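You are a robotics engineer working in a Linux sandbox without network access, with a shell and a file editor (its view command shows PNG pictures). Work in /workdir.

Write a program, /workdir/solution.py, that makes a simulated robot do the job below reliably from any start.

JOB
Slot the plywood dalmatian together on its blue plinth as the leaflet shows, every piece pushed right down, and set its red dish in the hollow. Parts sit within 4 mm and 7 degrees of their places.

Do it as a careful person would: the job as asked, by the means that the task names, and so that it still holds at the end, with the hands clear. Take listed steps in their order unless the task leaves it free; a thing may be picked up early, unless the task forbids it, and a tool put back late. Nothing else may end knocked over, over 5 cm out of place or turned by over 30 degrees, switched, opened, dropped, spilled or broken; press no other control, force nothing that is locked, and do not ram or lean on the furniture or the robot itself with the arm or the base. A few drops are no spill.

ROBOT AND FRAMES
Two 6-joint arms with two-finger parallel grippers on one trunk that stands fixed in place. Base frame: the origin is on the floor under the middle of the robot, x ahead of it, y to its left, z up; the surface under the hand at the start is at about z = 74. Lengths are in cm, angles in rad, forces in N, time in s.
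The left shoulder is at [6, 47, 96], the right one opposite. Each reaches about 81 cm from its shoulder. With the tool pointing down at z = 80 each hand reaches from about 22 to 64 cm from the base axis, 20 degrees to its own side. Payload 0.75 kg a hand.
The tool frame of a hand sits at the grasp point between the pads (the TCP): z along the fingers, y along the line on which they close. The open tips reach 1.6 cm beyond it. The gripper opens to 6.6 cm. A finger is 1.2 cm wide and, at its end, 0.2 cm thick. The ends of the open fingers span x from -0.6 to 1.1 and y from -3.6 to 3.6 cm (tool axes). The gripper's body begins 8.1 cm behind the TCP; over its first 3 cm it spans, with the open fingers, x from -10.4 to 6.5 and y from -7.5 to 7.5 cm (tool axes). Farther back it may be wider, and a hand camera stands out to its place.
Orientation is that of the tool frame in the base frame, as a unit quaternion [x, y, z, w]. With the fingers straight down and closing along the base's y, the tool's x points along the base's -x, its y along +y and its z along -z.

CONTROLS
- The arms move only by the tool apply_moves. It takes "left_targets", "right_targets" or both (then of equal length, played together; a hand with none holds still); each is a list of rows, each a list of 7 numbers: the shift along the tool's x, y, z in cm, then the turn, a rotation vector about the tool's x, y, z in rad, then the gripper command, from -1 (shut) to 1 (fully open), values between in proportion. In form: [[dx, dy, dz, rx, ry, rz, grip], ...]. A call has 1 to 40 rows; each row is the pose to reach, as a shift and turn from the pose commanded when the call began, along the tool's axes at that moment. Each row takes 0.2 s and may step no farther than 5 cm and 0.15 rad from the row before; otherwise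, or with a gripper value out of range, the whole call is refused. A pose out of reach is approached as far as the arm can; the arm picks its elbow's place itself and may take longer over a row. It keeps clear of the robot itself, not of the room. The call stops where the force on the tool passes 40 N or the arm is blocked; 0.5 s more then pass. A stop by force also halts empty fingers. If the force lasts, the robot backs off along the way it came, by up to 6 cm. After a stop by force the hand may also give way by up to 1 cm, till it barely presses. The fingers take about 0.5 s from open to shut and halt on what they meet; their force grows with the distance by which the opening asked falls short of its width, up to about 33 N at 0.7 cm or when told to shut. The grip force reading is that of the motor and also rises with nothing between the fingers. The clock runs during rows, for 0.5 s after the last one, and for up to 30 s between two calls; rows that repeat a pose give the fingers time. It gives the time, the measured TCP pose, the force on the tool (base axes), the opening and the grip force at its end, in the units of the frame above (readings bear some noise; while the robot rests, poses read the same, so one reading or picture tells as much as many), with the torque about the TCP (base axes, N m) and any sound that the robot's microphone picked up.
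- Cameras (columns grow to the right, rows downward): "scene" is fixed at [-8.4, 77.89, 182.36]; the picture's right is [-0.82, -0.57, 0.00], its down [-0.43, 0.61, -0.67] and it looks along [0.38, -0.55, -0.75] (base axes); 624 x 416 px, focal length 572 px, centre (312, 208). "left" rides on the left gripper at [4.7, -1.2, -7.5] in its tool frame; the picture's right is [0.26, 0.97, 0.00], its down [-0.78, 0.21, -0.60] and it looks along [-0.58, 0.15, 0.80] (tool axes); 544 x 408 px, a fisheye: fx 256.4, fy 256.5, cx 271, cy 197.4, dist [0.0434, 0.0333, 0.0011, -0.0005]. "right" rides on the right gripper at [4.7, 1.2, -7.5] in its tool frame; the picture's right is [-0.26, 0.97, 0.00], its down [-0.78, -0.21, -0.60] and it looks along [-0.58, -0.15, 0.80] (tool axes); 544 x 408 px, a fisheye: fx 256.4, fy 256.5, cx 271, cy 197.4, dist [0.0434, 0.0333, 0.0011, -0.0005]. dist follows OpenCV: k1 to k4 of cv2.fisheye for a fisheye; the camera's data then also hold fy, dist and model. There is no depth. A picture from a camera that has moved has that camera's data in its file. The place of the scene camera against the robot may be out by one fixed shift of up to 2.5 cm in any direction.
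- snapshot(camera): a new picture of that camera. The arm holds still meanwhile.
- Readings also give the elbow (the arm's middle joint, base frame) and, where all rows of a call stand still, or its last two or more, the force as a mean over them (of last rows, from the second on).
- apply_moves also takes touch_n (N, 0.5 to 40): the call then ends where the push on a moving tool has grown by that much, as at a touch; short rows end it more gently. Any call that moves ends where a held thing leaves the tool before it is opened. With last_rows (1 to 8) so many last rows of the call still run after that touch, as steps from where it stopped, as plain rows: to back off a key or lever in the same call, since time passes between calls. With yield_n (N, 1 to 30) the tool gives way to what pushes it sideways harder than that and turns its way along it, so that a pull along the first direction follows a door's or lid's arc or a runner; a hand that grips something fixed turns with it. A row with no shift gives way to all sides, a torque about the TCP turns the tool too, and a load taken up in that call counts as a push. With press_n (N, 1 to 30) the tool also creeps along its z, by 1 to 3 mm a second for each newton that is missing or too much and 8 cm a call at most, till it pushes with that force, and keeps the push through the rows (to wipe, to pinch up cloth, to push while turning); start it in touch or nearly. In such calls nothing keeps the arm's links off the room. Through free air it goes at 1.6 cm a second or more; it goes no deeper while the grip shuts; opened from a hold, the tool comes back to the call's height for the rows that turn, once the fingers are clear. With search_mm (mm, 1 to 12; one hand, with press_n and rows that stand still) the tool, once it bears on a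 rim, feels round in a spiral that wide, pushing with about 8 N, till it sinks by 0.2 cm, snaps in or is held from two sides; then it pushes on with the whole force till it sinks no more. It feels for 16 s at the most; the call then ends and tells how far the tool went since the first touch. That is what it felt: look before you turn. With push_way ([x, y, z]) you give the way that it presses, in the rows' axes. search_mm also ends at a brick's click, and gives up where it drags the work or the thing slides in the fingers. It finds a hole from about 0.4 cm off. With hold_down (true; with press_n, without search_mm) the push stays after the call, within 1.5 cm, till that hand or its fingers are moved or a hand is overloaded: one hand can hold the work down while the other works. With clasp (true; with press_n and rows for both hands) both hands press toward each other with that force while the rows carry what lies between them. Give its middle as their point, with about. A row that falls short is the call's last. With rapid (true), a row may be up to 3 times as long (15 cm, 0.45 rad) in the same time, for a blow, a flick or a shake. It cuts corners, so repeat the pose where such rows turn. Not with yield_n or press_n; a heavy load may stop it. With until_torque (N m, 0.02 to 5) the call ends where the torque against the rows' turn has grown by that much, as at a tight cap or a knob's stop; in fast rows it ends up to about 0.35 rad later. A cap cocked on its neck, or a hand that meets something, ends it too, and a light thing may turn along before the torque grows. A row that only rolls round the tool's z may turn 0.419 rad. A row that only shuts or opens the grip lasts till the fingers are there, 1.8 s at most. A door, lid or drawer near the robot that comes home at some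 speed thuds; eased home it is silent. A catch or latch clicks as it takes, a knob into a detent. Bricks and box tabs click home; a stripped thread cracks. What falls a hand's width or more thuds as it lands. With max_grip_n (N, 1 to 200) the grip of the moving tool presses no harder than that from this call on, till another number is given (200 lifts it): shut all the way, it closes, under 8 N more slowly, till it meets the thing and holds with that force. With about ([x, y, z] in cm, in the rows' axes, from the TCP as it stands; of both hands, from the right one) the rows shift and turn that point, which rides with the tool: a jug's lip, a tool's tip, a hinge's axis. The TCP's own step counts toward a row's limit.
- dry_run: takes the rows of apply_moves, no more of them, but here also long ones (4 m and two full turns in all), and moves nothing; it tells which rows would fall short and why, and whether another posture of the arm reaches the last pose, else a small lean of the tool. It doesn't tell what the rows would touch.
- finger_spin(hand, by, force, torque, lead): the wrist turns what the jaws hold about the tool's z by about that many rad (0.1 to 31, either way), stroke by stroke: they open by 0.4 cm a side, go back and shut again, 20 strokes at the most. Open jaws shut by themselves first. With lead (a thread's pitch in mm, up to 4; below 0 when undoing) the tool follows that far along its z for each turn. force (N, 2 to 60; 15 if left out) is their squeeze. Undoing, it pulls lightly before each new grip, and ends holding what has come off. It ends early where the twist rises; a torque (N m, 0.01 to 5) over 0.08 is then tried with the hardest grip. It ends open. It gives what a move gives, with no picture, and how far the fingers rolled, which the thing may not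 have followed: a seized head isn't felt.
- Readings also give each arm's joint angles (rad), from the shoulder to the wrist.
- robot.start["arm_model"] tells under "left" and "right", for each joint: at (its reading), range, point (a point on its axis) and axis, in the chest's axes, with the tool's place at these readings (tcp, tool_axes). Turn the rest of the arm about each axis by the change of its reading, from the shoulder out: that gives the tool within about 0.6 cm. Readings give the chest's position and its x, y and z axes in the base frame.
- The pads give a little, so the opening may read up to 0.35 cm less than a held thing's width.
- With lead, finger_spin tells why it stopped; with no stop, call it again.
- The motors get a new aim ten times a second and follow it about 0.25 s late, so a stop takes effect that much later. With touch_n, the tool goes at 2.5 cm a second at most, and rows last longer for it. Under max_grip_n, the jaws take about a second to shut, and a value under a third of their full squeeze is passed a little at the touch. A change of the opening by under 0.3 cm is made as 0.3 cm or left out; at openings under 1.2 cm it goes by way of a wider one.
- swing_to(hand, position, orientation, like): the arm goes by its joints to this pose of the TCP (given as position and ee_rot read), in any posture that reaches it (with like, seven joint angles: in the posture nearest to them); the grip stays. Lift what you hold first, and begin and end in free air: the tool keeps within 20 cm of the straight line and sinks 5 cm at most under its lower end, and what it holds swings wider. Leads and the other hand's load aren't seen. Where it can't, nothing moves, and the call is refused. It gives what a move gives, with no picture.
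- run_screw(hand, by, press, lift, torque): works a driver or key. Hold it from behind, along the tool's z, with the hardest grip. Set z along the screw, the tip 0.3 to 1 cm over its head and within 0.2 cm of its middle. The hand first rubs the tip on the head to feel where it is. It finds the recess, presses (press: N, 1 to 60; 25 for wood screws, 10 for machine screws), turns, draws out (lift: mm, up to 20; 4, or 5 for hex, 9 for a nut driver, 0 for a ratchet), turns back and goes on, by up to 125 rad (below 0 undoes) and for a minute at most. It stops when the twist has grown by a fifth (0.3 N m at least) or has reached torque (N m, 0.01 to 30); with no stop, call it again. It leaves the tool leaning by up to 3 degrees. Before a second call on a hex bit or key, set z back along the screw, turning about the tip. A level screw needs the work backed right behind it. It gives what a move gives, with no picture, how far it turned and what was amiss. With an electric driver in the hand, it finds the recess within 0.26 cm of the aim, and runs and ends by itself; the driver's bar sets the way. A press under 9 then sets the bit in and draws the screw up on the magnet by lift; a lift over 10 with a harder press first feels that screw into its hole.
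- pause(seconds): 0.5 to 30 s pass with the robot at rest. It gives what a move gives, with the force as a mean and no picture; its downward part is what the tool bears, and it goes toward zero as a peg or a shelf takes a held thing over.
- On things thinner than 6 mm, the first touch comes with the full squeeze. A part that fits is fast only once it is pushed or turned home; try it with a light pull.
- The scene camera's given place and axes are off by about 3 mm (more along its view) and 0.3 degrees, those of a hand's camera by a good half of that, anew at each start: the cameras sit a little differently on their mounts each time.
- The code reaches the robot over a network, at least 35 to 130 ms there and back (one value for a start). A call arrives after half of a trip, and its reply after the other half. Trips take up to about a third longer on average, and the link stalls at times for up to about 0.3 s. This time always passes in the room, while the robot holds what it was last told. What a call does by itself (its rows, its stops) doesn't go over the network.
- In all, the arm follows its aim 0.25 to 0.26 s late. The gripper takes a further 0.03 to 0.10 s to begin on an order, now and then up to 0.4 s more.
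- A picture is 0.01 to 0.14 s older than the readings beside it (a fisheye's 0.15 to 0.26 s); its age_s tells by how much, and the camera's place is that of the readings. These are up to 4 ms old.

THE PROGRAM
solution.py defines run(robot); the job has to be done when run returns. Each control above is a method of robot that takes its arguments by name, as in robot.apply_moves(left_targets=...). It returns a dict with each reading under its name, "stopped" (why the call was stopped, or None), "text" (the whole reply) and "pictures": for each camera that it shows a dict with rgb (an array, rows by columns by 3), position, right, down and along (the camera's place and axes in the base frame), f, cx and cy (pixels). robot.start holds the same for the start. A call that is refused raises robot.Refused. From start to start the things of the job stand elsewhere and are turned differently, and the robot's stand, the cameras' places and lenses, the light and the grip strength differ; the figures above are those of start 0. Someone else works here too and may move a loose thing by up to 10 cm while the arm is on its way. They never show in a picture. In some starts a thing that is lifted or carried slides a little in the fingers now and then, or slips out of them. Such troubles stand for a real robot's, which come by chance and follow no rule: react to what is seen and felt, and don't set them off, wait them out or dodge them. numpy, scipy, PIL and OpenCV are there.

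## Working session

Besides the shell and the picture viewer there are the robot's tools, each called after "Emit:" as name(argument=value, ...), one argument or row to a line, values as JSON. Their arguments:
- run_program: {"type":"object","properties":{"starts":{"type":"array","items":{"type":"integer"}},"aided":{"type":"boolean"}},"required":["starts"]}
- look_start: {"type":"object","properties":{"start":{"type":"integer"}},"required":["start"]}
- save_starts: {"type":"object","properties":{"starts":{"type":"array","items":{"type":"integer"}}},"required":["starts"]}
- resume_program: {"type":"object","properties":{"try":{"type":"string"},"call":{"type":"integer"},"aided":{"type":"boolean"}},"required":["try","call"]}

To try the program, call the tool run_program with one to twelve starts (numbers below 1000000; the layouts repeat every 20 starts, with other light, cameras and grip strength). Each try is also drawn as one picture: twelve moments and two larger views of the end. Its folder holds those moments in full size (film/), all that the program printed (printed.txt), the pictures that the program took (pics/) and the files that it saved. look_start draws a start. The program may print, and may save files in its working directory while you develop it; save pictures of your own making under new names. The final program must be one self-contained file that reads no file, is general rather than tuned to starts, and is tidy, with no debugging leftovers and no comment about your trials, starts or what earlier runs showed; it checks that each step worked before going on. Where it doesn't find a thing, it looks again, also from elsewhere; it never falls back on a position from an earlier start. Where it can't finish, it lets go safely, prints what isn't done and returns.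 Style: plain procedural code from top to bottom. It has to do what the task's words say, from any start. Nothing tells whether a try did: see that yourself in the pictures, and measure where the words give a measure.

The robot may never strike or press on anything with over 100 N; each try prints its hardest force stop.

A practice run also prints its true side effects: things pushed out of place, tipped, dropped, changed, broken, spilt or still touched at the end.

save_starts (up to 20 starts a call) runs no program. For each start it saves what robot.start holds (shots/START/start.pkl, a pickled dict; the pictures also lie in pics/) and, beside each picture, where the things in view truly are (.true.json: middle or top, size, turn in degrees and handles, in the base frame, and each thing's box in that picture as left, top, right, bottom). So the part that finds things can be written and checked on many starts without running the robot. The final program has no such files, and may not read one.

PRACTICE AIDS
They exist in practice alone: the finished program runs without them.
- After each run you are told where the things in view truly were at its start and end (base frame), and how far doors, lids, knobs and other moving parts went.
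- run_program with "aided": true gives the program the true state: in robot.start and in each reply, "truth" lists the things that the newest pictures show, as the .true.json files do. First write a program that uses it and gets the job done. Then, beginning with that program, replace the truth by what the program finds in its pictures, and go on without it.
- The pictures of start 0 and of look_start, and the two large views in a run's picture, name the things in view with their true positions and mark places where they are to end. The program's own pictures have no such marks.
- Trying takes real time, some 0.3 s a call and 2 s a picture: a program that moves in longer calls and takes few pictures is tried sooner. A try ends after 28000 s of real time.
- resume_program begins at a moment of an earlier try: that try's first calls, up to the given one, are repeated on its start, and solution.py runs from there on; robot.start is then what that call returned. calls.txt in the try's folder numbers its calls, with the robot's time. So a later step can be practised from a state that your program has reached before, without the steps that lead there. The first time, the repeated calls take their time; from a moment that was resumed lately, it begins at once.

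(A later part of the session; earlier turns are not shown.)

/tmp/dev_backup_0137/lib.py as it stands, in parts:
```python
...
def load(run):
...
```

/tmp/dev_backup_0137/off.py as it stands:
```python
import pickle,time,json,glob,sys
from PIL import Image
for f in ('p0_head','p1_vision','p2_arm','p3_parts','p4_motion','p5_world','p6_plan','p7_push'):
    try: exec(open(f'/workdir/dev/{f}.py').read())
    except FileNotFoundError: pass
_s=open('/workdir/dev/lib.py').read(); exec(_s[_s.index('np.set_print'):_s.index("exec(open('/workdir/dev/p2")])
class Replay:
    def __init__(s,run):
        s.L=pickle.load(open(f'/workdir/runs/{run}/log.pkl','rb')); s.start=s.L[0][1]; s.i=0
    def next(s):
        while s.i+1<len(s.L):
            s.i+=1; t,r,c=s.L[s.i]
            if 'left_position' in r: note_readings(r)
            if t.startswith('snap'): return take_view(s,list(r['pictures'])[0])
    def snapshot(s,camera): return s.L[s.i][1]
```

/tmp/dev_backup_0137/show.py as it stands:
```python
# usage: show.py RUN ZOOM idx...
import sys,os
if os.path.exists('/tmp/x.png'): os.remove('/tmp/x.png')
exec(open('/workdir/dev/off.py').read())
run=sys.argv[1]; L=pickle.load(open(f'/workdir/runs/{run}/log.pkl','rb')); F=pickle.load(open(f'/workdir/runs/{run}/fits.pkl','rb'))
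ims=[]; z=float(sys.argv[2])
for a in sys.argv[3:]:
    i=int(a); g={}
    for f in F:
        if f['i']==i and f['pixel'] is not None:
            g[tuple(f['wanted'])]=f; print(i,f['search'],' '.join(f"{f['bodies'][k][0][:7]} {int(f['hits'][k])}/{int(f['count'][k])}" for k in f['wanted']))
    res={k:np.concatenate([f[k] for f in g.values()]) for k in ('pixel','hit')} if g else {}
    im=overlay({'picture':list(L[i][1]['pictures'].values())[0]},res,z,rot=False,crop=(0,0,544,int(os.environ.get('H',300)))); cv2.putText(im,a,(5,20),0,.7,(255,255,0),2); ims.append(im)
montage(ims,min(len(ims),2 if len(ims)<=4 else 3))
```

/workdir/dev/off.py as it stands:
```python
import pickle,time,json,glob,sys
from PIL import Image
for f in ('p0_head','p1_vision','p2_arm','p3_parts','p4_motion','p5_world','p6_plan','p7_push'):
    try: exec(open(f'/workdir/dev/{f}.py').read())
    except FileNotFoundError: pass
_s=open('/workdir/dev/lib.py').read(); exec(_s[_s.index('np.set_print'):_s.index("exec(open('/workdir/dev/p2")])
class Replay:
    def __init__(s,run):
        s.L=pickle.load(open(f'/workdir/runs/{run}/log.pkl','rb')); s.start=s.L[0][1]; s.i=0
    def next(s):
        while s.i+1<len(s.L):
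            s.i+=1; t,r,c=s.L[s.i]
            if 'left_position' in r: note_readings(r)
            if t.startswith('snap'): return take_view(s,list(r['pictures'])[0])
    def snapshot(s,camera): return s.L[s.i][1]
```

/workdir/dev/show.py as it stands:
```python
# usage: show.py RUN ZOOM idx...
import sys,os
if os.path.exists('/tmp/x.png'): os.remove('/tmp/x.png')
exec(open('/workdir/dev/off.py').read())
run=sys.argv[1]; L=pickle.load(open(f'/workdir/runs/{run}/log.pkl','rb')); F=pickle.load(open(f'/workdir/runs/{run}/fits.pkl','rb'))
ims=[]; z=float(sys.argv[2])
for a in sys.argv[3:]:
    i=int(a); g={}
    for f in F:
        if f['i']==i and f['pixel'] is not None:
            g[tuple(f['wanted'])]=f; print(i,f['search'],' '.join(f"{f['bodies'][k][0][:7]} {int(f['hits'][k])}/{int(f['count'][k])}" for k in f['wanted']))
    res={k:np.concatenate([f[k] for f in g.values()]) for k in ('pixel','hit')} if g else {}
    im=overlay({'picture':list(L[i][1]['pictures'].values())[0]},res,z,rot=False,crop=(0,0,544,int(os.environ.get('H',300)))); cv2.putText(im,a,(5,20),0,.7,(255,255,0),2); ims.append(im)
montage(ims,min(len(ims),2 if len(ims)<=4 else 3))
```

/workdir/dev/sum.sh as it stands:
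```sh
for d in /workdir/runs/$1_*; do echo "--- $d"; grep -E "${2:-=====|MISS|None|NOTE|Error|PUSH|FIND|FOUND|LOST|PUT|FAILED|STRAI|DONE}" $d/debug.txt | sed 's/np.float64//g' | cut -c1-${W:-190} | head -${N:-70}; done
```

View /workdir/runs/020_start0/film.png

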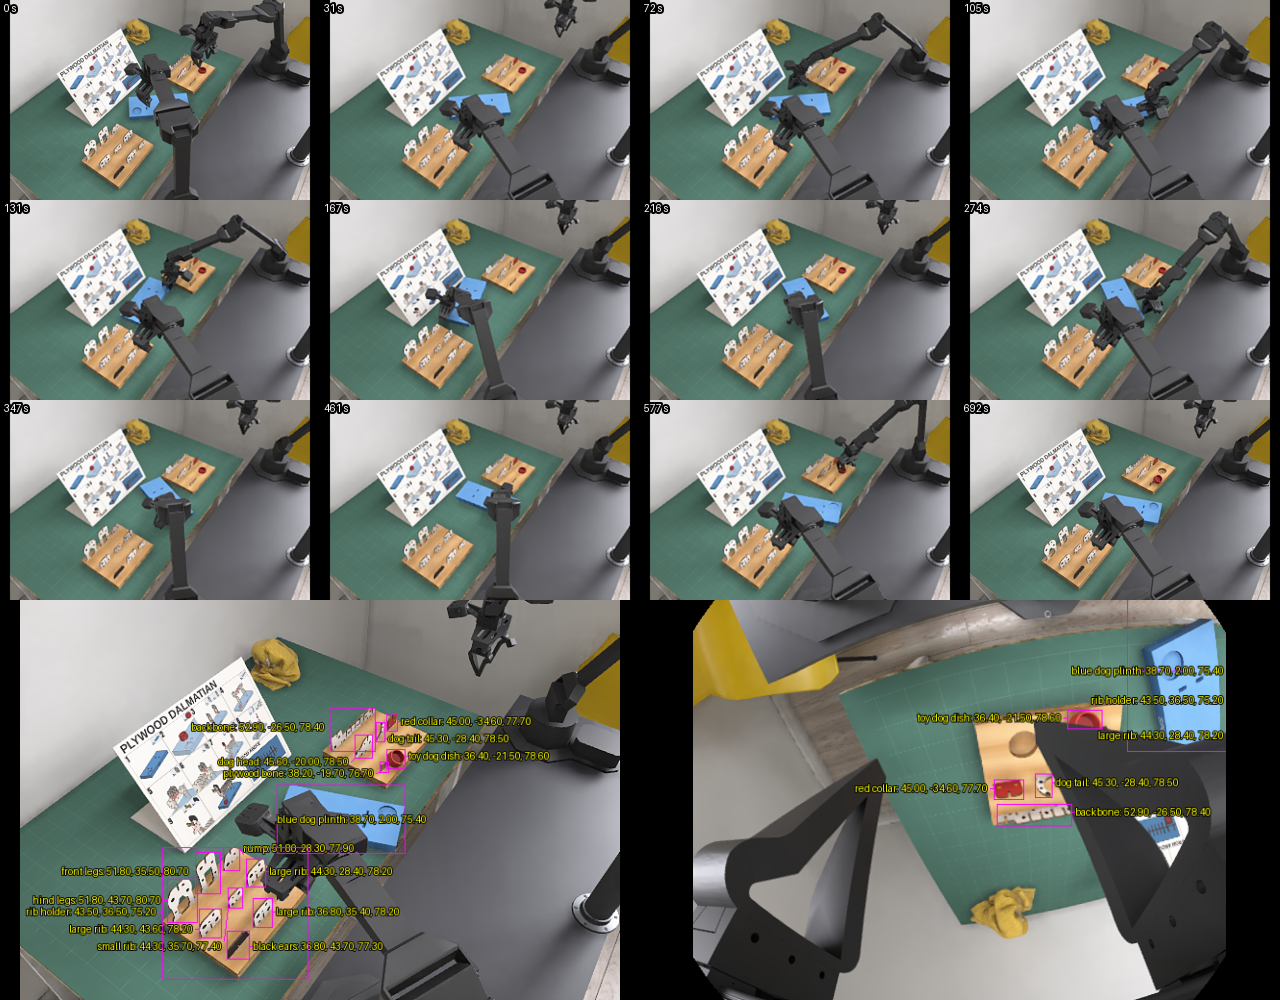

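```bash
cd /workdir && python3 - <<'E'
import pickle,numpy as np
L=pickle.load(open('/workdir/runs/020_start0/log.pkl','rb'))
for i in list(range(263,270))+list(range(278,284)):
    t,r,c=L[i]
    d=[(x['centre'],x['tilt']) for x in r.get('truth',[]) if 'dish' in x['name']]
    print(i,t,r.get('clock'),r.get('right_position'),r.get('right_gripper_width'),r.get('right_grasp_force'),d,r.get('stopped'))
print(L[268][1]['text']); print(L[282][1]['text'])
for run in ('020_start1','020_start4','019_start11','020_start19','020_start3'):
    L=pickle.load(open(f'/workdir/runs/{run}/log.pkl','rb'))
    print(run,sorted({(round(r[h+'_gripper_width'],1),round(r[h+'_grasp_force'])) for t,r,c in L for h in ('right',) if t=='apply_moves' and r[h+'_grasp_force']>5}))
E
H=408 python3 dev/show.py 020_start0 1.1 267 281
```

```text
263 apply_moves 550.2 [38.06, -30.79, 78.25] 6.56 0.0 [([38.6, -30.9, 76.4], 0)] None
264 apply_moves 551.4 [38.04, -30.82, 78.26] 6.59 0.2 [([38.6, -30.9, 76.4], 0)] None
265 apply_moves 553.6 [38.04, -30.93, 78.28] 4.26 12.5 [([38.5, -31.0, 76.4], 0)] None
266 apply_moves 555.8 [37.83, -31.34, 80.35] 4.22 16.1 [([38.3, -31.4, 78.5], 3)] None
267 snap  None None None None [([38.3, -31.4, 78.5], 3)] None
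268 apply_moves 557.9 [37.52, -31.71, 84.53] 1.92 0.2 [([38.6, -30.9, 76.4], 0)] stopped in row 4 (right hand): the held thing left the tool; the commanded pose is now the measured one
269 apply_moves 564.2 [29.59, -4.89, 81.55] 6.56 0.0 [([38.6, -30.9, 76.4], 0)] None
278 apply_moves 579.6 [38.04, -31.06, 78.26] 6.56 0.0 [([38.6, -30.9, 76.4], 0)] None
279 apply_moves 581.8 [38.28, -30.96, 78.25] 4.16 12.4 [([38.6, -30.9, 76.5], 2)] None
280 apply_moves 583.9 [38.32, -31.08, 80.78] 4.16 16.0 [([38.6, -31.1, 79.0], 2)] None
281 snap  None None None None [([38.6, -31.1, 79.0], 2)] None
282 apply_moves 588.2 [35.72, -17.87, 84.69] 1.73 0.1 [([36.4, -21.5, 78.6], 31)] stopped in row 15 (right hand): the held thing left the tool; the commanded pose is now the measured one
283 apply_moves 592.8 [29.57, -4.77, 81.64] 6.56 0.0 [([36.4, -21.5, 78.6], 31)] None
clock: 557.9
left_position: [23.24, 38.95, 104.06]
left_ee_rot: [0.01, 1.0, -0.001, 0.0]
left_force: [1.4, -0.7, 0.6]
left_wrist_torque: [-0.01, -0.02, -0.03]
left_gripper_width: 0.0
left_grasp_force: 25.6
left_joint angles: [0.435, -0.562, 0.0, 2.15, 0.002, 1.555, 0.415]
left_elbow: [-3.91, 51.59, 124.59]
right_position: [37.52, -31.71, 84.53]
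right_ee_rot: [0.111, 0.982, -0.016, 0.153]
right_force: [0.3, -0.1, -2.6]
right_wrist_torque: [0.05, 0.06, 0.0]
right_gripper_width: 1.92
right_grasp_force: 0.2
right_joint angles: [0.576, 0.122, 0.0, 2.248, -0.398, 0.588, 1.112]
right_elbow: [13.98, -41.81, 125.1]
right joints allow a turn about the tool's z of: [1.92, -4.189]
chest position: [-0.0, -0.01, 96.0]
chest axes: [[1.0, 0.0, 0.0], [0.0, 1.0, 0.0], [0.0, 0.0, 1.0]]
stopped in row 4 (right hand): the held thing left the tool; the commanded pose is now the measured one
clock: 588.2
left_position: [23.29, 38.96, 104.06]
left_ee_rot: [0.01, 1.0, 0.001, 0.001]
left_force: [0.4, 0.2, 0.4]
left_wrist_torque: [0.04, 0.03, -0.03]
left_gripper_width: 0.0
left_grasp_force: 26.2
left_joint angles: [0.438, -0.56, 0.0, 2.15, -0.002, 1.553, 0.417]
left_elbow: [-3.91, 51.59, 124.59]
right_position: [35.72, -17.87, 84.69]
right_ee_rot: [-0.375, 0.92, 0.035, 0.105]
right_force: [1.0, 0.4, 0.2]
right_wrist_torque: [-0.02, 0.07, 0.06]
right_gripper_width: 1.73
right_grasp_force: 0.1
right_joint angles: [0.784, 0.279, 0.0, 1.977, -0.026, 0.663, 0.028]
right_elbow: [15.89, -37.09, 123.2]
right joints allow a turn about the tool's z of: [2.967, -2.967]
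chest position: [-0.0, -0.01, 96.0]
chest axes: [[1.0, 0.0, 0.0], [0.0, 1.0, 0.0], [0.0, 0.0, 1.0]]
stopped in row 15 (right hand): the held thing left the tool; the commanded pose is now the measured one
020_start1 [(0.0, 24), (0.0, 25), (0.3, 32), (0.3, 33), (0.3, 34), (4.1, 12), (4.1, 13), (4.1, 14), (4.2, 12), (4.2, 13), (4.2, 14)]
020_start4 [(0.0, 25), (0.0, 26), (0.3, 32), (0.3, 33), (0.3, 34), (4.1, 12), (4.1, 13), (4.1, 15), (4.1, 16), (4.1, 17), (4.2, 12), (4.2, 13), (4.2, 14), (4.2, 16), (4.3, 12)]
019_start11 [(0.3, 21), (0.3, 22), (0.3, 23), (4.1, 12), (4.1, 13), (4.2, 14), (4.2, 15)]
020_start19 [(0.0, 22), (0.0, 23), (0.0, 24), (0.0, 25), (0.0, 26), (0.0, 27), (0.3, 32), (0.3, 33), (0.3, 34), (4.1, 13), (4.1, 14), (4.1, 16), (4.2, 13), (4.2, 16)]
020_start3 [(0.0, 20), (0.0, 21), (0.3, 26), (0.3, 27), (0.3, 28), (4.2, 13), (4.2, 14), (4.2, 15), (4.3, 13)]
267 False dish 73/109
267 True dish 90/109
281 False dish 78/104
```

View /tmp/x.png

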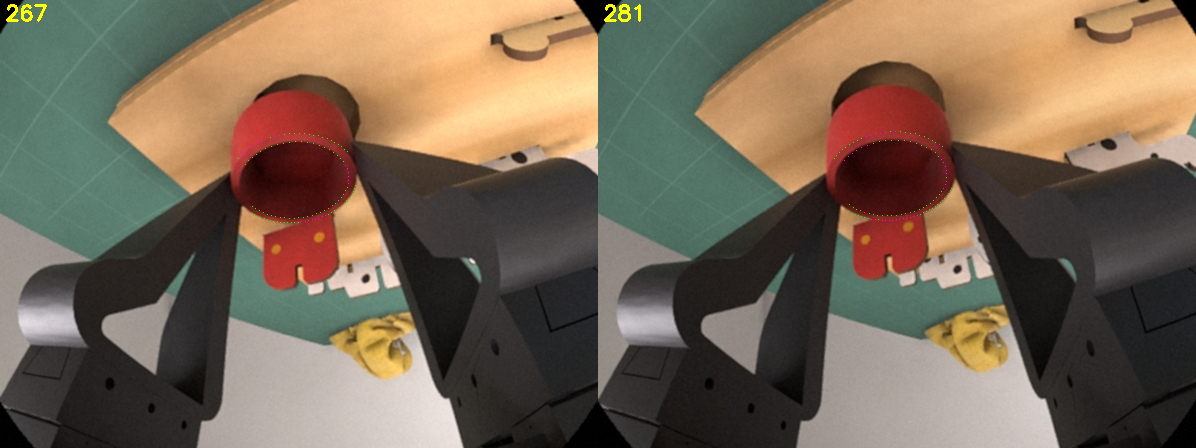

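```bash
cd /workdir && sed -n '/===== head/,$p' runs/020_start4/debug.txt | cut -c1-170 | sed 's/np.float64//g' | head -75; echo; sed -n '/===== bone/,$p' runs/020_start6/debug.txt | cut -c1-170 | sed 's/np.float64//g' | head -50
```

```text
===== head (15, 5.5, array([0.31, 5.71, 0.  ])) 1093.10 590
rack #591 [301/347 s2 d[0.05 0.04 0.03 0.33 0.22 0.58]] 0.93 False
at grip [ 0.03 -0.09  0.24 -0.45  0.15 -0.37]
opening 0.33
  held #596 [76/91 s0 d[0.03 0.02 0.09 0.29 1.13 0.32]] 1 0.83 [ 0.01  0.06  0.    0.3   0.1  -0.39]
  held #599 [83/93 s0 d[0.03 0.02 0.09 0.25 1.11 0.3 ]] 1 0.88 [-0.01  0.04 -0.01  0.04  0.15 -0.25]
  dog #599 [531/585 s2 d[0.03 0.03 0.04 0.75 1.29 0.6 ]] [[ 0.03  0.02 -0.01]] [[ 0.1  -0.34  3.92]] [0.88]
  held #601 [84/91 s0 d[0.03 0.02 0.09 0.22 1.08 0.3 ]] 1 0.91 [-0.01  0.02 -0.01 -0.    0.08 -0.06]
  dog #601 [490/526 s1 d[0.03 0.03 0.04 0.74 1.28 0.6 ]] [[ 0.03  0.02 -0.01]] [[ 0.   -0.04  2.94]] [0.93]
settled 2.95 [[-0.03 -0.07  2.94]] 602
down 2.33 [[-0.06 -0.1   2.2 ]] [0.3, 1.0, 3.0]
down 1.70 [[-0.07 -0.02  1.7 ]] [0.5, 0.8, 2.3]
  held #604 [85/93 s0 d[0.02 0.02 0.08 0.21 1.04 0.29]] 1 0.90 [ 0.01  0.    0.   -0.06  0.05  0.11]
  dog #604 [443/474 s1 d[0.03 0.03 0.04 0.74 1.27 0.6 ]] [[ 0.02  0.03 -0.01]] [[-0.02  0.02  1.71]] [0.94]
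settled 1.70 [[-0.04 -0.02  1.71]] 605
down 0.85 [[-0.16 -0.02  0.76]] [0.2, -0.2, 1.7]
down 0.00 [[-0.12  0.06  0.01]] [0.6, 1.6, 2.3]
press [[ 0.12  0.25 -0.05]] [0.4, 1.8, 10.1]
relaxed [[-0.06 -0.06  0.02]] [-2.7, -6.4, 1.0]
placed #613 [736/834 s2 d[0.03 0.03 0.04 0.76 1.34 0.6 ]] 0.85 [ 0.04 -0.03 -0.01  0.21 -0.12 -0.16]
##### bone 613
===== bone (25, 18.9, array([2.29, 3.29, 0.  ])) 1136.40 614
rack #615 [114/125 s1 d[0.09 0.05 0.04 0.83 0.32 0.67]] 0.82 False
at grip [-0.05  0.12  0.09 -0.39 -0.35 -0.7 ]
opening 0.31
  held #620 [15/32 s0 d[0.19 0.06 0.43 0.46 7.72 0.49]] 8 0.50 None
  held #622 [12/16 s0 d[0.08 0.03 0.1  0.48 1.47 0.49]] 1 0.73 [ 0.01 -0.01  0.03 -0.04  0.02  0.06]
  dog #622 [1424/1582 s2 d[0.03 0.04 0.04 0.79 1.44 0.6 ]] [[0.04 0.08 0.01]] [[ 0.28 -0.46  2.36]] [0.79]
  held #624 [11/15 s0 d[0.08 0.03 0.1  0.48 1.47 0.49]] 1 0.77 [ 0.02 -0.01  0.   -0.03  0.03  0.07]
  dog #624 [1412/1563 s3 d[0.03 0.04 0.04 0.79 1.44 0.6 ]] [[0.03 0.09 0.02]] [[ 0.07 -0.04  1.48]] [0.81]
settled 1.50 [[-0.    0.04  1.43]] 626
down 0.95 [[-0.03  0.12  0.97]] [-0.6, 1.0, 2.3]
  held #627 [12/14 s0 d[0.08 0.02 0.1  0.48 1.46 0.49]] 1 0.81 [ 0.01 -0.    0.01 -0.03  0.03  0.04]
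  dog #627 [1390/1549 s3 d[0.03 0.04 0.04 0.79 1.44 0.6 ]] [[0.02 0.09 0.03]] [[0.01 0.18 0.95]] [0.74]
settled 0.95 [[-0.02  0.09  0.95]] 628
down 0.47 [[-0.04  0.21  0.56]] [0.0, 1.3, 4.2]
down 0.00 [[-0.07  0.3   0.38]] [-0.1, -0.2, 5.1]
down -0.52 [[-0.26  0.38  0.02]] [-3.0, 0.2, 7.9]
press [[-0.44  0.53 -0.23]] [-2.8, -0.7, 6.4]
relaxed [[-0.16 -0.08 -0.27]] [-1.3, -3.7, -1.1]
placed #638 [1315/1648 s2 d[0.03 0.03 0.04 0.79 1.44 0.6 ]] 0.18 [-0.01  0.08  0.15  0.79 -6.45  0.12]
placed #640 [1191/1577 s2 d[0.04 0.04 0.04 0.8  1.49 0.6 ]] 0.26 [-0.04  0.03  0.28 -0.34 -1.71 -0.04]
placed #642 [1101/1433 s2 d[0.04 0.04 0.04 0.8  1.49 0.6 ]] 0.20 [-0.03 -0.02  0.26  1.49 -1.91  0.07]
placed #644 [1309/1654 s3 d[0.03 0.04 0.04 0.79 1.46 0.6 ]] 0.07 [-0.01 -0.12  0.02  0.05 -0.2  -0.06]
placed #646 [1180/1589 s3 d[0.04 0.04 0.04 0.8  1.49 0.6 ]] 0.06 [-0.02 -0.04  0.1   0.09 -2.89  0.04]
placed #648 [1098/1408 s3 d[0.04 0.04 0.04 0.8  1.49 0.6 ]] 0.28 [ 0.01 -0.09  0.36  1.36 -4.16 -0.05]
rack #650 [107/168 s1 d[0.2  0.14 0.09 2.32 0.64 2.  ]] 0.40 False
rack #652 [143/208 s1 d[0.28 0.15 0.05 2.36 0.7  2.07]] 0.39 False
rack #654 [202/237 s3 d[0.09 0.05 0.03 0.94 0.42 0.69]] 0.64 False
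===== bone (25, 19.1, array([2.29, 3.29, 0.  ])) 1210.10 655
rack #656 [74/123 s4 d[0.09 0.05 0.04 0.96 0.45 0.69]] 0.11 False
rack #658 [154/209 s1 d[0.28 0.15 0.05 2.2  0.63 2.08]] 0.45 False
rack #660 [196/232 s2 d[0.1  0.05 0.03 0.94 0.43 0.7 ]] 0.60 False
at grip [-0.06  0.03  0.06  0.08 -0.38 -0.3 ]
NO GRASP 0.00
===== bone (25, 19.2, array([2.29, 3.29, 0.  ])) 1227.70 667
rack #667 [68/122 s3 d[0.1  0.05 0.04 0.97 0.47 0.7 ]] 0.07 False
rack #669 [131/194 s3 d[0.09 0.05 0.03 0.96 0.44 0.69]] 0.30 False
rack #671 [199/234 s3 d[0.08 0.05 0.03 0.94 0.42 0.69]] 0.63 False
at grip [-0.14  0.05  0.03 -0.14 -0.3   0.04]
NO GRASP 0.00
===== bone (25, 19.2, array([2.29, 3.29, 0.  ])) 1241.20 677
rack #677 [73/122 s2 d[0.09 0.05 0.04 0.96 0.45 0.69]] 0.16 False
rack #679 [153/211 s1 d[0.27 0.15 0.05 2.28 0.68 2.07]] 0.42 False
rack #681 [201/240 s2 d[0.1  0.05 0.03 0.93 0.41 0.69]] 0.58 False
at grip [ 0.01 -0.1  -0.01 -0.02 -0.03  0.04]
NO GRASP 0.00
===== bone (25, 19.3, array([2.29, 3.29, 0.  ])) 1254.40 687
rack #687 [73/124 s1 d[0.09 0.05 0.04 0.98 0.47 0.69]] 0.11 False
rack #689 [154/214 s1 d[0.26 0.15 0.05 2.23 0.68 2.06]] 0.42 False
rack #691 [192/232 s1 d[0.1  0.05 0.03 0.94 0.41 0.7 ]] 0.56 False
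at grip [-0.01  0.08  0.05 -0.25 -0.14  0.15]
NO GRASP 0.00
===== bone (25, 19.3, array([2.29, 3.29, 0.  ])) 1269.00 698
rack #698 [70/123 s1 d[0.1  0.05 0.04 0.98 0.45 0.69]] 0.10 False

===== bone (25, 21.1, array([2.29, 3.29, 0.  ])) 857.40 447
rack #448 [115/122 s1 d[0.08 0.05 0.04 0.81 0.33 0.66]] 0.87 False
at grip [-0.14  0.13  0.12 -0.75  0.07  0.01]
opening 0.30
  held #454 [8/15 s0 d[0.08 0.04 0.1  0.5  1.49 0.49]] 8 0.52 [ 0.   -0.    0.01 -0.01 -0.   -0.02]
  held #456 [9/15 s0 d[0.08 0.03 0.1  0.49 1.46 0.49]] 8 0.60 [-0.    0.   -0.01 -0.   -0.   -0.04]
  dog #456 [1058/1117 s3 d[0.03 0.03 0.04 0.73 1.12 0.6 ]] [[0.08 0.01 0.16]] [[ 0.04 -0.26  2.77]] [0.92]
  held #458 [13/16 s0 d[0.07 0.03 0.1  0.49 1.46 0.49]] 1 0.77 [ 0.01 -0.01  0.01 -0.02  0.   -0.  ]
  dog #458 [1130/1172 s1 d[0.03 0.03 0.04 0.72 0.99 0.6 ]] [[ 0.07 -0.01  0.09]] [[0.07 0.02 1.47]] [0.95]
settled 1.50 [[0.   0.03 1.47]] 459
down 0.95 [[-0.02 -0.03  0.84]] [-0.4, 0.7, 2.5]
  held #460 [15/19 s0 d[0.07 0.03 0.1  0.49 1.46 0.49]] 1 0.78 [-0.    0.    0.   -0.02  0.01 -0.02]
  dog #460 [1112/1169 s0 d[0.03 0.03 0.04 0.72 1.03 0.6 ]] [[ 0.06 -0.02  0.06]] [[ 0.04 -0.03  0.83]] [0.94]
settled 0.95 [[-0.02 -0.01  0.83]] 461
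down 0.47 [[ 0.03 -0.02  0.43]] [-0.1, -0.9, 1.0]
down 0.00 [[ 0.03 -0.01  0.04]] [-0.3, 0.6, 1.8]
press [[-0.09 -0.2  -0.37]] [-0.6, 0.2, 4.3]
relaxed [[-0.13  0.02 -0.35]] [-1.1, -2.8, 1.6]
placed #469 [1047/1259 s2 d[0.03 0.03 0.04 0.72 1.07 0.6 ]] 0.77 [ 0.18  0.03 -0.37 -7.62 -0.04  0.33]
STRAIGHTEN bone [[-0.37  0.18  0.03]]
at grip [-0.08  0.02 -0.07 -0.07  0.09  0.02]
press [[-0.28 -0.16 -0.35]] [-1.7, -4.8, 4.2]
relaxed [[-0.26 -0.19 -0.31]] [-0.5, -2.8, 2.1]
placed #481 [901/1237 s1 d[0.03 0.03 0.04 0.73 1.09 0.6 ]] 0.10 [ 0.09 -0.2  -0.16 -0.02  5.11 -0.4 ]
placed #483 [664/1017 s1 d[0.03 0.03 0.04 0.75 1.21 0.6 ]] 0.13 [ 0.01  0.48 -0.3  -0.8   2.06  0.21]
placed #485 [348/650 s0 d[0.04 0.03 0.04 0.76 1.42 0.6 ]] 0.10 [-0.06  0.51 -0.23  0.42  3.74  0.3 ]
placed #487 [924/1218 s1 d[0.03 0.03 0.04 0.73 1.09 0.6 ]] 0.06 [-0.05  0.2   0.1   1.7   7.28  0.78]
placed #489 [674/1019 s1 d[0.04 0.03 0.04 0.75 1.23 0.6 ]] 0.15 [ 0.12 -0.36 -0.17 -0.66  4.08 -0.44]
placed #491 [340/629 s0 d[0.04 0.04 0.04 0.77 1.42 0.6 ]] 0.04 [ 0.   -0.    0.01 -0.01  0.23 -0.01]
rack #493 [103/163 s1 d[0.2  0.14 0.09 2.32 0.65 1.98]] 0.39 False
rack #495 [149/213 s1 d[0.25 0.15 0.05 2.48 0.76 2.05]] 0.34 False
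rack #497 [200/238 s1 d[0.09 0.05 0.03 0.91 0.44 0.69]] 0.61 False
===== bone (25, 21.1, array([2.29, 3.29, 0.  ])) 940.30 498
rack #499 [84/130 s2 d[0.08 0.05 0.04 0.96 0.46 0.69]] 0.24 False
rack #501 [133/194 s2 d[0.1  0.05 0.03 0.96 0.44 0.69]] 0.30 False
rack #503 [192/232 s2 d[0.1  0.05 0.03 0.95 0.44 0.7 ]] 0.56 False
at grip [-0.04  0.13  0.01 -0.17 -0.04 -0.07]
NO GRASP 0.00
===== bone (25, 21.2, array([2.29, 3.29, 0.  ])) 956.20 509
rack #509 [70/115 s3 d[0.09 0.05 0.04 0.98 0.45 0.69]] 0.21 False
rack #511 [145/204 s1 d[0.27 0.15 0.05 1.96 0.61 2.07]] 0.41 False
rack #513 [196/238 s1 d[0.1  0.05 0.03 0.93 0.42 0.7 ]] 0.55 False
at grip [-0.16 -0.04 -0.03  0.03 -0.1  -0.18]
NO GRASP 0.00
===== bone (25, 21.3, array([2.29, 3.29, 0.  ])) 970.10 519
rack #519 [73/120 s1 d[0.1  0.05 0.04 0.96 0.45 0.69]] 0.20 False
rack #521 [149/208 s1 d[0.26 0.15 0.04 2.   0.7  2.07]] 0.41 False
rack #523 [200/236 s1 d[0.09 0.05 0.03 0.94 0.43 0.69]] 0.61 False
at grip [-0.06  0.03  0.06 -0.17 -0.2  -0.29]
NO GRASP 0.00
```

```bash
cd /workdir && python3 - <<'E'
import pickle,numpy as np
for run,a,b in (('020_start4',620,642),('020_start6',456,484),('020_start19',600,697)):
    L=pickle.load(open(f'/workdir/runs/{run}/log.pkl','rb')); last=None
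    for i in range(a,min(b,len(L))):
        t,r,c=L[i]
        d=[(x['name'].split()[-1][:4],x['centre'],x['tilt']) for x in r.get('truth',[]) if x['name'] in('dog head','red collar','plywood bone','hind legs','blue dog plinth')]
        if d!=last: print(run[4:],i,t[:5],str(d).replace("'","").replace(', ',' '))
        last=d
E
H=300 python3 dev/show.py 020_start4 1.2 627 638 642 >/dev/null; cp /tmp/x.png /tmp/a.png
```

```text
start4 620 snap  [(plin [37.9 -3.3 75.4] 0) (legs [44.7 -2.2 81.1] 0) (head [27.3 -5.1 92.5] 0) (coll [29.2 -4.8 89.2] 1) (bone [39.0 -16.0 79.1] 0)]
start4 621 apply [(plin [37.9 -3.3 75.4] 0) (legs [44.7 -2.2 81.1] 0) (head [27.3 -5.1 92.5] 0) (coll [29.2 -4.8 89.2] 1) (bone [25.4 -5.9 95.9] 1)]
start4 623 apply [(plin [37.9 -3.3 75.4] 0) (legs [44.7 -2.2 81.1] 0) (head [27.3 -5.1 92.5] 0) (coll [29.2 -4.8 89.2] 1) (bone [25.1 -5.5 95.0] 1)]
start4 625 apply [(plin [37.9 -3.3 75.4] 0) (legs [44.7 -2.2 81.1] 0) (head [27.3 -5.1 92.5] 0) (coll [29.2 -4.8 89.2] 1) (bone [25.1 -5.3 94.9] 0)]
start4 626 apply [(plin [37.9 -3.3 75.4] 0) (legs [44.7 -2.2 81.1] 0) (head [27.3 -5.1 92.5] 0) (coll [29.2 -4.8 89.2] 1) (bone [25.0 -5.2 94.5] 0)]
start4 628 apply [(plin [37.9 -3.3 75.4] 0) (legs [44.9 -2.2 81.1] 3) (head [27.4 -5.0 92.5] 6) (coll [29.6 -4.7 89.1] 3) (bone [25.0 -5.1 94.1] 1)]
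start4 629 apply [(plin [37.9 -3.3 75.4] 0) (legs [44.9 -2.2 81.1] 3) (head [27.4 -4.9 92.4] 10) (coll [29.7 -4.6 89.2] 1) (bone [24.9 -5.0 93.9] 1)]
start4 630 apply [(plin [38.0 -3.3 75.4] 0) (legs [45.0 -2.2 81.1] 4) (head [27.3 -4.9 92.4] 17) (coll [29.9 -4.6 89.3] 0) (bone [24.7 -5.0 93.6] 2)]
start4 631 apply [(plin [38.0 -3.3 75.4] 0) (legs [45.0 -2.2 81.1] 4) (head [27.1 -4.8 92.4] 22) (coll [29.9 -4.6 89.3] 1) (bone [24.5 -5.0 93.3] 2)]
start4 632 apply [(plin [38.0 -3.3 75.4] 0) (legs [44.9 -2.2 81.1] 2) (head [27.2 -5.0 92.7] 12) (coll [29.6 -4.6 89.2] 3) (bone [24.8 -5.5 93.3] 1)]
start4 633 apply [(plin [38.0 -3.3 75.4] 0) (legs [44.9 -2.2 81.1] 2) (head [27.2 -5.0 92.7] 12) (coll [29.6 -4.6 89.2] 2) (bone [24.8 -5.5 93.2] 1)]
start4 634 apply [(plin [38.0 -3.3 75.4] 0) (legs [44.9 -2.2 81.1] 2) (head [27.3 -5.0 92.6] 11) (coll [29.6 -4.6 89.2] 2) (bone [24.8 -5.5 93.3] 1)]
start4 635 apply [(plin [38.0 -3.3 75.4] 0) (legs [44.9 -2.2 81.1] 2) (head [27.3 -5.0 92.6] 10) (coll [29.6 -4.6 89.1] 2) (bone [24.9 -5.5 93.3] 1)]
start4 636 apply [(plin [38.0 -3.3 75.4] 0) (legs [44.7 -2.2 81.1] 0) (head [26.8 -5.2 92.5] 12) (coll [29.2 -4.7 89.2] 3) (bone [24.3 -5.6 93.1] 12)]
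start4 637 apply [(plin [38.0 -3.3 75.4] 0) (legs [44.7 -2.2 81.1] 0) (head [26.8 -5.2 92.5] 12) (coll [29.2 -4.7 89.2] 3) (bone [24.4 -5.6 93.1] 12)]
start6 456 snap  [(plin [30.5 1.5 75.4] 0) (legs [29.6 8.2 81.1] 0) (head [32.1 -9.2 92.5] 0) (coll [31.8 -7.2 89.2] 2) (bone [32.6 -11.5 96.2] 2)]
start6 457 apply [(plin [30.5 1.5 75.4] 0) (legs [29.6 8.2 81.1] 0) (head [32.1 -9.2 92.5] 0) (coll [31.8 -7.2 89.2] 2) (bone [32.3 -11.4 95.0] 2)]
start6 459 apply [(plin [30.5 1.5 75.4] 0) (legs [29.6 8.2 81.1] 0) (head [32.1 -9.1 92.5] 0) (coll [31.8 -7.2 89.2] 2) (bone [32.4 -11.4 94.4] 2)]
start6 461 apply [(plin [30.5 1.5 75.4] 0) (legs [29.6 8.2 81.1] 0) (head [32.1 -9.1 92.5] 0) (coll [31.8 -7.2 89.2] 2) (bone [32.4 -11.4 94.0] 1)]
start6 462 apply [(plin [30.5 1.5 75.4] 0) (legs [29.6 8.2 81.1] 0) (head [32.1 -9.1 92.5] 0) (coll [31.8 -7.2 89.1] 1) (bone [32.4 -11.4 93.6] 1)]
start6 463 apply [(plin [30.5 1.5 75.4] 0) (legs [29.5 8.5 81.1] 3) (head [32.2 -9.1 92.5] 8) (coll [31.8 -6.9 89.2] 3) (bone [32.6 -11.5 93.2] 2)]
start6 464 apply [(plin [30.5 1.5 75.4] 0) (legs [29.5 8.4 81.1] 2) (head [32.1 -9.2 92.5] 7) (coll [31.8 -7.0 89.2] 2) (bone [32.4 -11.6 93.3] 1)]
start6 465 apply [(plin [30.5 1.5 75.4] 0) (legs [29.5 8.4 81.1] 2) (head [32.0 -9.2 92.5] 8) (coll [31.8 -6.9 89.2] 2) (bone [32.4 -11.6 93.2] 1)]
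start6 466 apply [(plin [30.5 1.5 75.4] 0) (legs [29.5 8.4 81.1] 2) (head [32.0 -9.2 92.5] 8) (coll [31.7 -6.9 89.1] 2) (bone [32.4 -11.6 93.2] 1)]
start6 467 apply [(plin [30.5 1.5 75.4] 0) (legs [29.5 8.3 81.1] 0) (head [32.1 -9.5 92.5] 8) (coll [31.8 -7.2 89.2] 3) (bone [32.4 -11.9 93.2] 8)]
start6 472 apply [(plin [30.5 1.5 75.4] 0) (legs [29.5 8.3 81.1] 0) (head [32.2 -9.5 92.5] 8) (coll [31.8 -7.2 89.2] 3) (bone [32.5 -11.9 93.2] 1)]
start6 473 apply [(plin [30.5 1.5 75.4] 0) (legs [29.5 8.5 81.1] 4) (head [32.4 -9.2 92.4] 16) (coll [31.9 -6.7 89.2] 2) (bone [32.8 -11.7 92.9] 2)]
start6 474 apply [(plin [30.5 1.5 75.4] 0) (legs [29.5 8.5 81.1] 3) (head [32.4 -9.3 92.4] 16) (coll [31.9 -6.7 89.2] 4) (bone [32.8 -11.8 92.9] 2)]
start6 475 apply [(plin [30.5 1.5 75.4] 0) (legs [29.5 8.5 81.1] 3) (head [32.5 -9.2 92.5] 16) (coll [31.9 -6.7 89.1] 5) (bone [32.8 -11.7 92.9] 2)]
start6 479 apply [(plin [30.5 1.5 75.4] 0) (legs [29.5 8.3 81.1] 0) (head [32.4 -9.8 92.5] 15) (coll [31.9 -7.2 89.2] 4) (bone [32.8 -12.2 92.9] 15)]
start6 480 apply [(plin [30.5 1.5 75.4] 0) (legs [29.6 8.2 81.1] 0) (head [32.4 -9.9 92.5] 17) (coll [31.9 -7.2 89.2] 4) (bone [32.8 -12.4 92.8] 17)]
start19 600 apply [(plin [40.6 4.3 75.3] 0) (legs [47.4 3.2 81.1] 2) (head [29.8 5.9 92.3] 8) (coll [32.1 5.6 89.0] 1) (bone [27.4 6.2 93.0] 2)]
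start19 601 apply [(plin [40.6 4.3 75.3] 0) (legs [47.4 3.2 81.1] 2) (head [29.8 5.9 92.3] 9) (coll [32.1 5.6 89.0] 1) (bone [27.4 6.2 93.0] 2)]
start19 602 apply [(plin [40.6 4.3 75.3] 0) (legs [47.5 3.2 81.1] 2) (head [29.7 5.8 92.3] 11) (coll [32.1 5.5 89.1] 2) (bone [27.3 6.1 92.9] 1)]
start19 603 apply [(plin [40.6 4.3 75.3] 0) (legs [47.4 3.2 81.1] 2) (head [29.8 5.8 92.3] 9) (coll [32.1 5.5 89.0] 0) (bone [27.4 6.1 93.0] 1)]
start19 604 apply [(plin [40.6 4.3 75.3] 0) (legs [47.3 3.2 81.1] 1) (head [30.0 6.3 92.3] 3) (coll [31.8 5.7 89.0] 2) (bone [27.8 7.0 93.3] 3)]
start19 609 apply [(plin [40.6 4.3 75.3] 0) (legs [47.3 3.2 81.1] 0) (head [30.0 6.4 92.3] 4) (coll [31.8 5.7 89.0] 3) (bone [27.7 7.1 93.2] 3)]
start19 610 apply [(plin [40.6 4.3 75.3] 0) (legs [47.3 3.1 81.5] 1) (head [29.6 6.8 92.0] 6) (coll [31.7 6.0 88.9] 6) (bone [27.3 7.4 92.8] 3)]
start19 611 apply [(plin [40.6 4.3 75.3] 0) (legs [47.4 3.2 81.1] 1) (head [29.8 6.4 92.0] 9) (coll [32.0 5.8 89.0] 7) (bone [27.4 6.8 92.7] 2)]
start19 612 apply [(plin [40.6 4.3 75.3] 0) (legs [47.4 3.2 81.1] 1) (head [29.8 6.5 92.1] 7) (coll [32.0 5.8 89.0] 8) (bone [27.5 7.0 92.8] 2)]
start19 613 apply [(plin [40.6 4.3 75.3] 0) (legs [47.4 3.2 81.1] 1) (head [29.8 6.6 92.1] 7) (coll [32.0 5.9 89.0] 8) (bone [27.5 7.0 92.9] 1)]
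start19 614 apply [(plin [40.6 4.3 75.3] 0) (legs [47.4 3.2 81.1] 1) (head [29.9 6.6 92.1] 6) (coll [32.0 5.9 89.0] 8) (bone [27.5 7.0 92.9] 1)]
start19 616 apply [(plin [40.6 4.3 75.3] 0) (legs [47.3 3.3 81.1] 1) (head [29.7 6.4 92.1] 5) (coll [31.8 5.8 89.0] 7) (bone [27.3 6.8 92.9] 5)]
start19 617 apply [(plin [40.6 4.3 75.3] 0) (legs [47.3 3.3 81.1] 1) (head [29.7 6.4 92.1] 5) (coll [31.8 5.8 89.0] 7) (bone [27.3 6.8 93.0] 5)]
start19 623 apply [(plin [40.6 4.3 75.3] 0) (legs [47.2 3.3 81.1] 1) (head [29.6 6.4 92.1] 5) (coll [31.7 5.8 89.0] 7) (bone [27.3 6.8 93.0] 0)]
start19 624 apply [(plin [40.6 4.3 75.3] 0) (legs [47.4 3.2 81.1] 1) (head [29.7 6.4 92.0] 7) (coll [31.9 5.8 89.0] 7) (bone [27.3 6.8 92.8] 0)]
start19 625 apply [(plin [40.6 4.3 75.3] 0) (legs [47.4 3.2 81.1] 1) (head [29.6 6.3 91.9] 11) (coll [32.0 5.7 89.0] 7) (bone [27.2 6.6 92.5] 1)]
start19 626 apply [(plin [40.6 4.3 75.3] 0) (legs [47.3 3.3 81.1] 0) (head [29.7 6.2 92.0] 8) (coll [31.9 5.7 89.0] 6) (bone [27.3 6.6 92.8] 1)]
start19 627 apply [(plin [40.6 4.3 75.3] 0) (legs [47.3 3.3 81.1] 0) (head [29.6 6.3 92.1] 6) (coll [31.8 5.8 89.0] 6) (bone [27.3 6.7 92.9] 1)]
start19 628 apply [(plin [40.6 4.3 75.3] 0) (legs [47.4 3.3 81.1] 1) (head [29.8 6.4 92.1] 6) (coll [31.9 5.8 89.0] 7) (bone [27.4 6.8 92.9] 0)]
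start19 629 apply [(plin [40.6 4.3 75.3] 0) (legs [47.3 3.3 81.1] 0) (head [29.6 6.3 92.1] 6) (coll [31.8 5.8 89.0] 6) (bone [27.3 6.7 92.9] 6)]
start19 634 apply [(plin [40.6 4.3 75.3] 0) (legs [47.2 3.3 81.1] 1) (head [29.5 6.4 92.1] 7) (coll [31.7 5.8 89.0] 7) (bone [27.2 6.8 92.8] 1)]
start19 635 apply [(plin [40.6 4.3 75.3] 0) (legs [47.4 3.3 81.1] 1) (head [29.6 6.3 91.9] 10) (coll [31.9 5.7 89.0] 7) (bone [27.2 6.7 92.6] 1)]
start19 636 apply [(plin [40.6 4.3 75.3] 0) (legs [47.4 3.3 81.1] 1) (head [29.7 6.2 92.0] 9) (coll [32.0 5.7 89.0] 7) (bone [27.2 6.6 92.6] 1)]
start19 637 apply [(plin [40.6 4.3 75.3] 0) (legs [47.4 3.3 81.1] 1) (head [29.6 6.2 92.0] 9) (coll [31.9 5.7 89.0] 7) (bone [27.2 6.6 92.7] 1)]
start19 638 apply [(plin [40.6 4.3 75.3] 0) (legs [47.4 3.3 81.1] 1) (head [29.7 6.2 92.0] 9) (coll [31.9 5.7 89.0] 7) (bone [27.2 6.6 92.7] 1)]
start19 639 apply [(plin [40.6 4.3 75.3] 0) (legs [47.4 3.3 81.1] 1) (head [29.7 6.2 92.0] 8) (coll [31.9 5.7 89.0] 7) (bone [27.3 6.6 92.7] 1)]
start19 640 apply [(plin [40.6 4.3 75.3] 0) (legs [47.3 3.3 81.1] 0) (head [29.6 6.3 92.0] 7) (coll [31.8 5.8 89.0] 7) (bone [27.3 6.8 92.8] 1)]
start19 641 apply [(plin [40.6 4.3 75.3] 0) (legs [47.3 3.3 81.1] 1) (head [29.6 6.3 92.1] 6) (coll [31.7 5.7 89.0] 6) (bone [27.2 6.7 92.9] 6)]
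start19 652 apply [(plin [40.7 4.6 75.3] 0) (legs [47.4 3.7 81.1] 0) (head [29.7 6.4 92.1] 6) (coll [31.8 5.9 89.0] 6) (bone [27.3 6.8 92.9] 6)]
start19 653 apply [(plin [40.9 5.3 75.3] 0) (legs [47.6 4.5 81.1] 0) (head [29.9 6.8 92.1] 6) (coll [32.0 6.4 89.0] 6) (bone [27.5 7.1 92.9] 6)]
start19 654 apply [(plin [41.1 6.1 75.3] 0) (legs [47.8 5.6 81.1] 0) (head [30.0 7.4 92.1] 6) (coll [32.2 6.9 89.0] 6) (bone [27.7 7.6 92.9] 6)]
start19 655 apply [(plin [41.2 6.8 75.3] 0) (legs [48.0 6.4 81.1] 0) (head [30.1 7.7 92.1] 6) (coll [32.3 7.4 89.0] 6) (bone [27.8 7.9 92.9] 6)]
start19 656 apply [(plin [41.2 6.8 75.3] 0) (legs [48.0 6.5 81.1] 0) (head [30.1 7.7 92.1] 6) (coll [32.3 7.4 89.0] 6) (bone [27.8 7.9 92.9] 6)]
start19 657 apply [(plin [41.2 6.9 75.3] 0) (legs [48.0 6.5 81.1] 0) (head [30.1 7.8 92.1] 6) (coll [32.3 7.4 89.0] 6) (bone [27.8 8.0 92.9] 6)]
start19 678 apply [(plin [41.2 6.9 75.3] 0) (legs [48.0 6.5 81.1] 0) (head [30.1 7.7 92.1] 6) (coll [32.3 7.4 89.0] 6) (bone [27.8 7.9 92.9] 6)]
start19 680 apply [(plin [41.2 6.9 75.3] 0) (legs [48.1 6.5 81.1] 1) (head [30.2 7.6 92.0] 7) (coll [32.4 7.4 88.9] 6) (bone [27.8 7.7 92.7] 7)]
start19 681 apply [(plin [41.2 6.9 75.3] 0) (legs [48.1 6.6 81.2] 1) (head [30.2 7.3 91.8] 8) (coll [32.4 7.2 88.8] 5) (bone [27.8 7.4 92.5] 8)]
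start19 682 apply [(plin [41.2 6.9 75.3] 0) (legs [48.1 6.6 81.3] 1) (head [30.2 7.3 91.8] 8) (coll [32.4 7.2 88.8] 5) (bone [27.8 7.4 92.6] 8)]
start19 683 apply [(plin [41.2 6.9 75.3] 0) (legs [48.0 6.6 81.6] 1) (head [30.0 7.4 91.8] 5) (coll [32.1 7.3 88.7] 5) (bone [27.6 7.5 92.7] 5)]
start19 684 apply [(plin [41.2 6.9 75.3] 0) (legs [47.9 6.6 81.1] 0) (head [30.3 7.6 92.2] 2) (coll [32.3 7.4 89.0] 5) (bone [28.0 7.8 93.2] 2)]
start19 686 apply [(plin [41.2 6.9 75.3] 0) (legs [47.9 6.6 81.1] 0) (head [30.3 7.7 92.2] 2) (coll [32.3 7.4 89.0] 6) (bone [28.0 7.8 93.2] 2)]
start19 687 apply [(plin [41.2 6.9 75.3] 0) (legs [48.0 6.6 81.1] 0) (head [30.3 7.6 92.2] 2) (coll [32.3 7.4 89.0] 5) (bone [28.0 7.7 93.2] 2)]
start19 689 apply [(plin [41.2 6.9 75.3] 0) (legs [48.0 6.6 81.1] 0) (head [30.4 7.5 92.2] 2) (coll [32.4 7.3 89.0] 5) (bone [28.1 7.6 93.2] 2)]
start19 690 apply [(plin [41.2 6.9 75.3] 0) (legs [48.1 6.7 81.1] 1) (head [30.4 7.2 92.1] 4) (coll [32.5 7.1 88.9] 4) (bone [28.1 7.3 93.1] 4)]
start19 691 apply [(plin [41.2 6.9 75.3] 0) (legs [48.0 6.6 81.1] 0) (head [30.3 7.5 92.2] 3) (coll [32.4 7.3 89.0] 5) (bone [28.0 7.5 93.1] 3)]
start19 692 apply [(plin [41.2 6.9 75.3] 0) (legs [48.0 6.6 81.1] 0) (head [30.4 7.4 92.2] 4) (coll [32.4 7.2 89.0] 4) (bone [28.1 7.4 93.2] 4)]
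start19 693 apply [(plin [41.2 6.9 75.3] 0) (legs [48.0 6.6 81.1] 0) (head [30.3 7.7 92.2] 2) (coll [32.3 7.4 89.0] 6) (bone [28.0 7.8 93.2] 2)]
```

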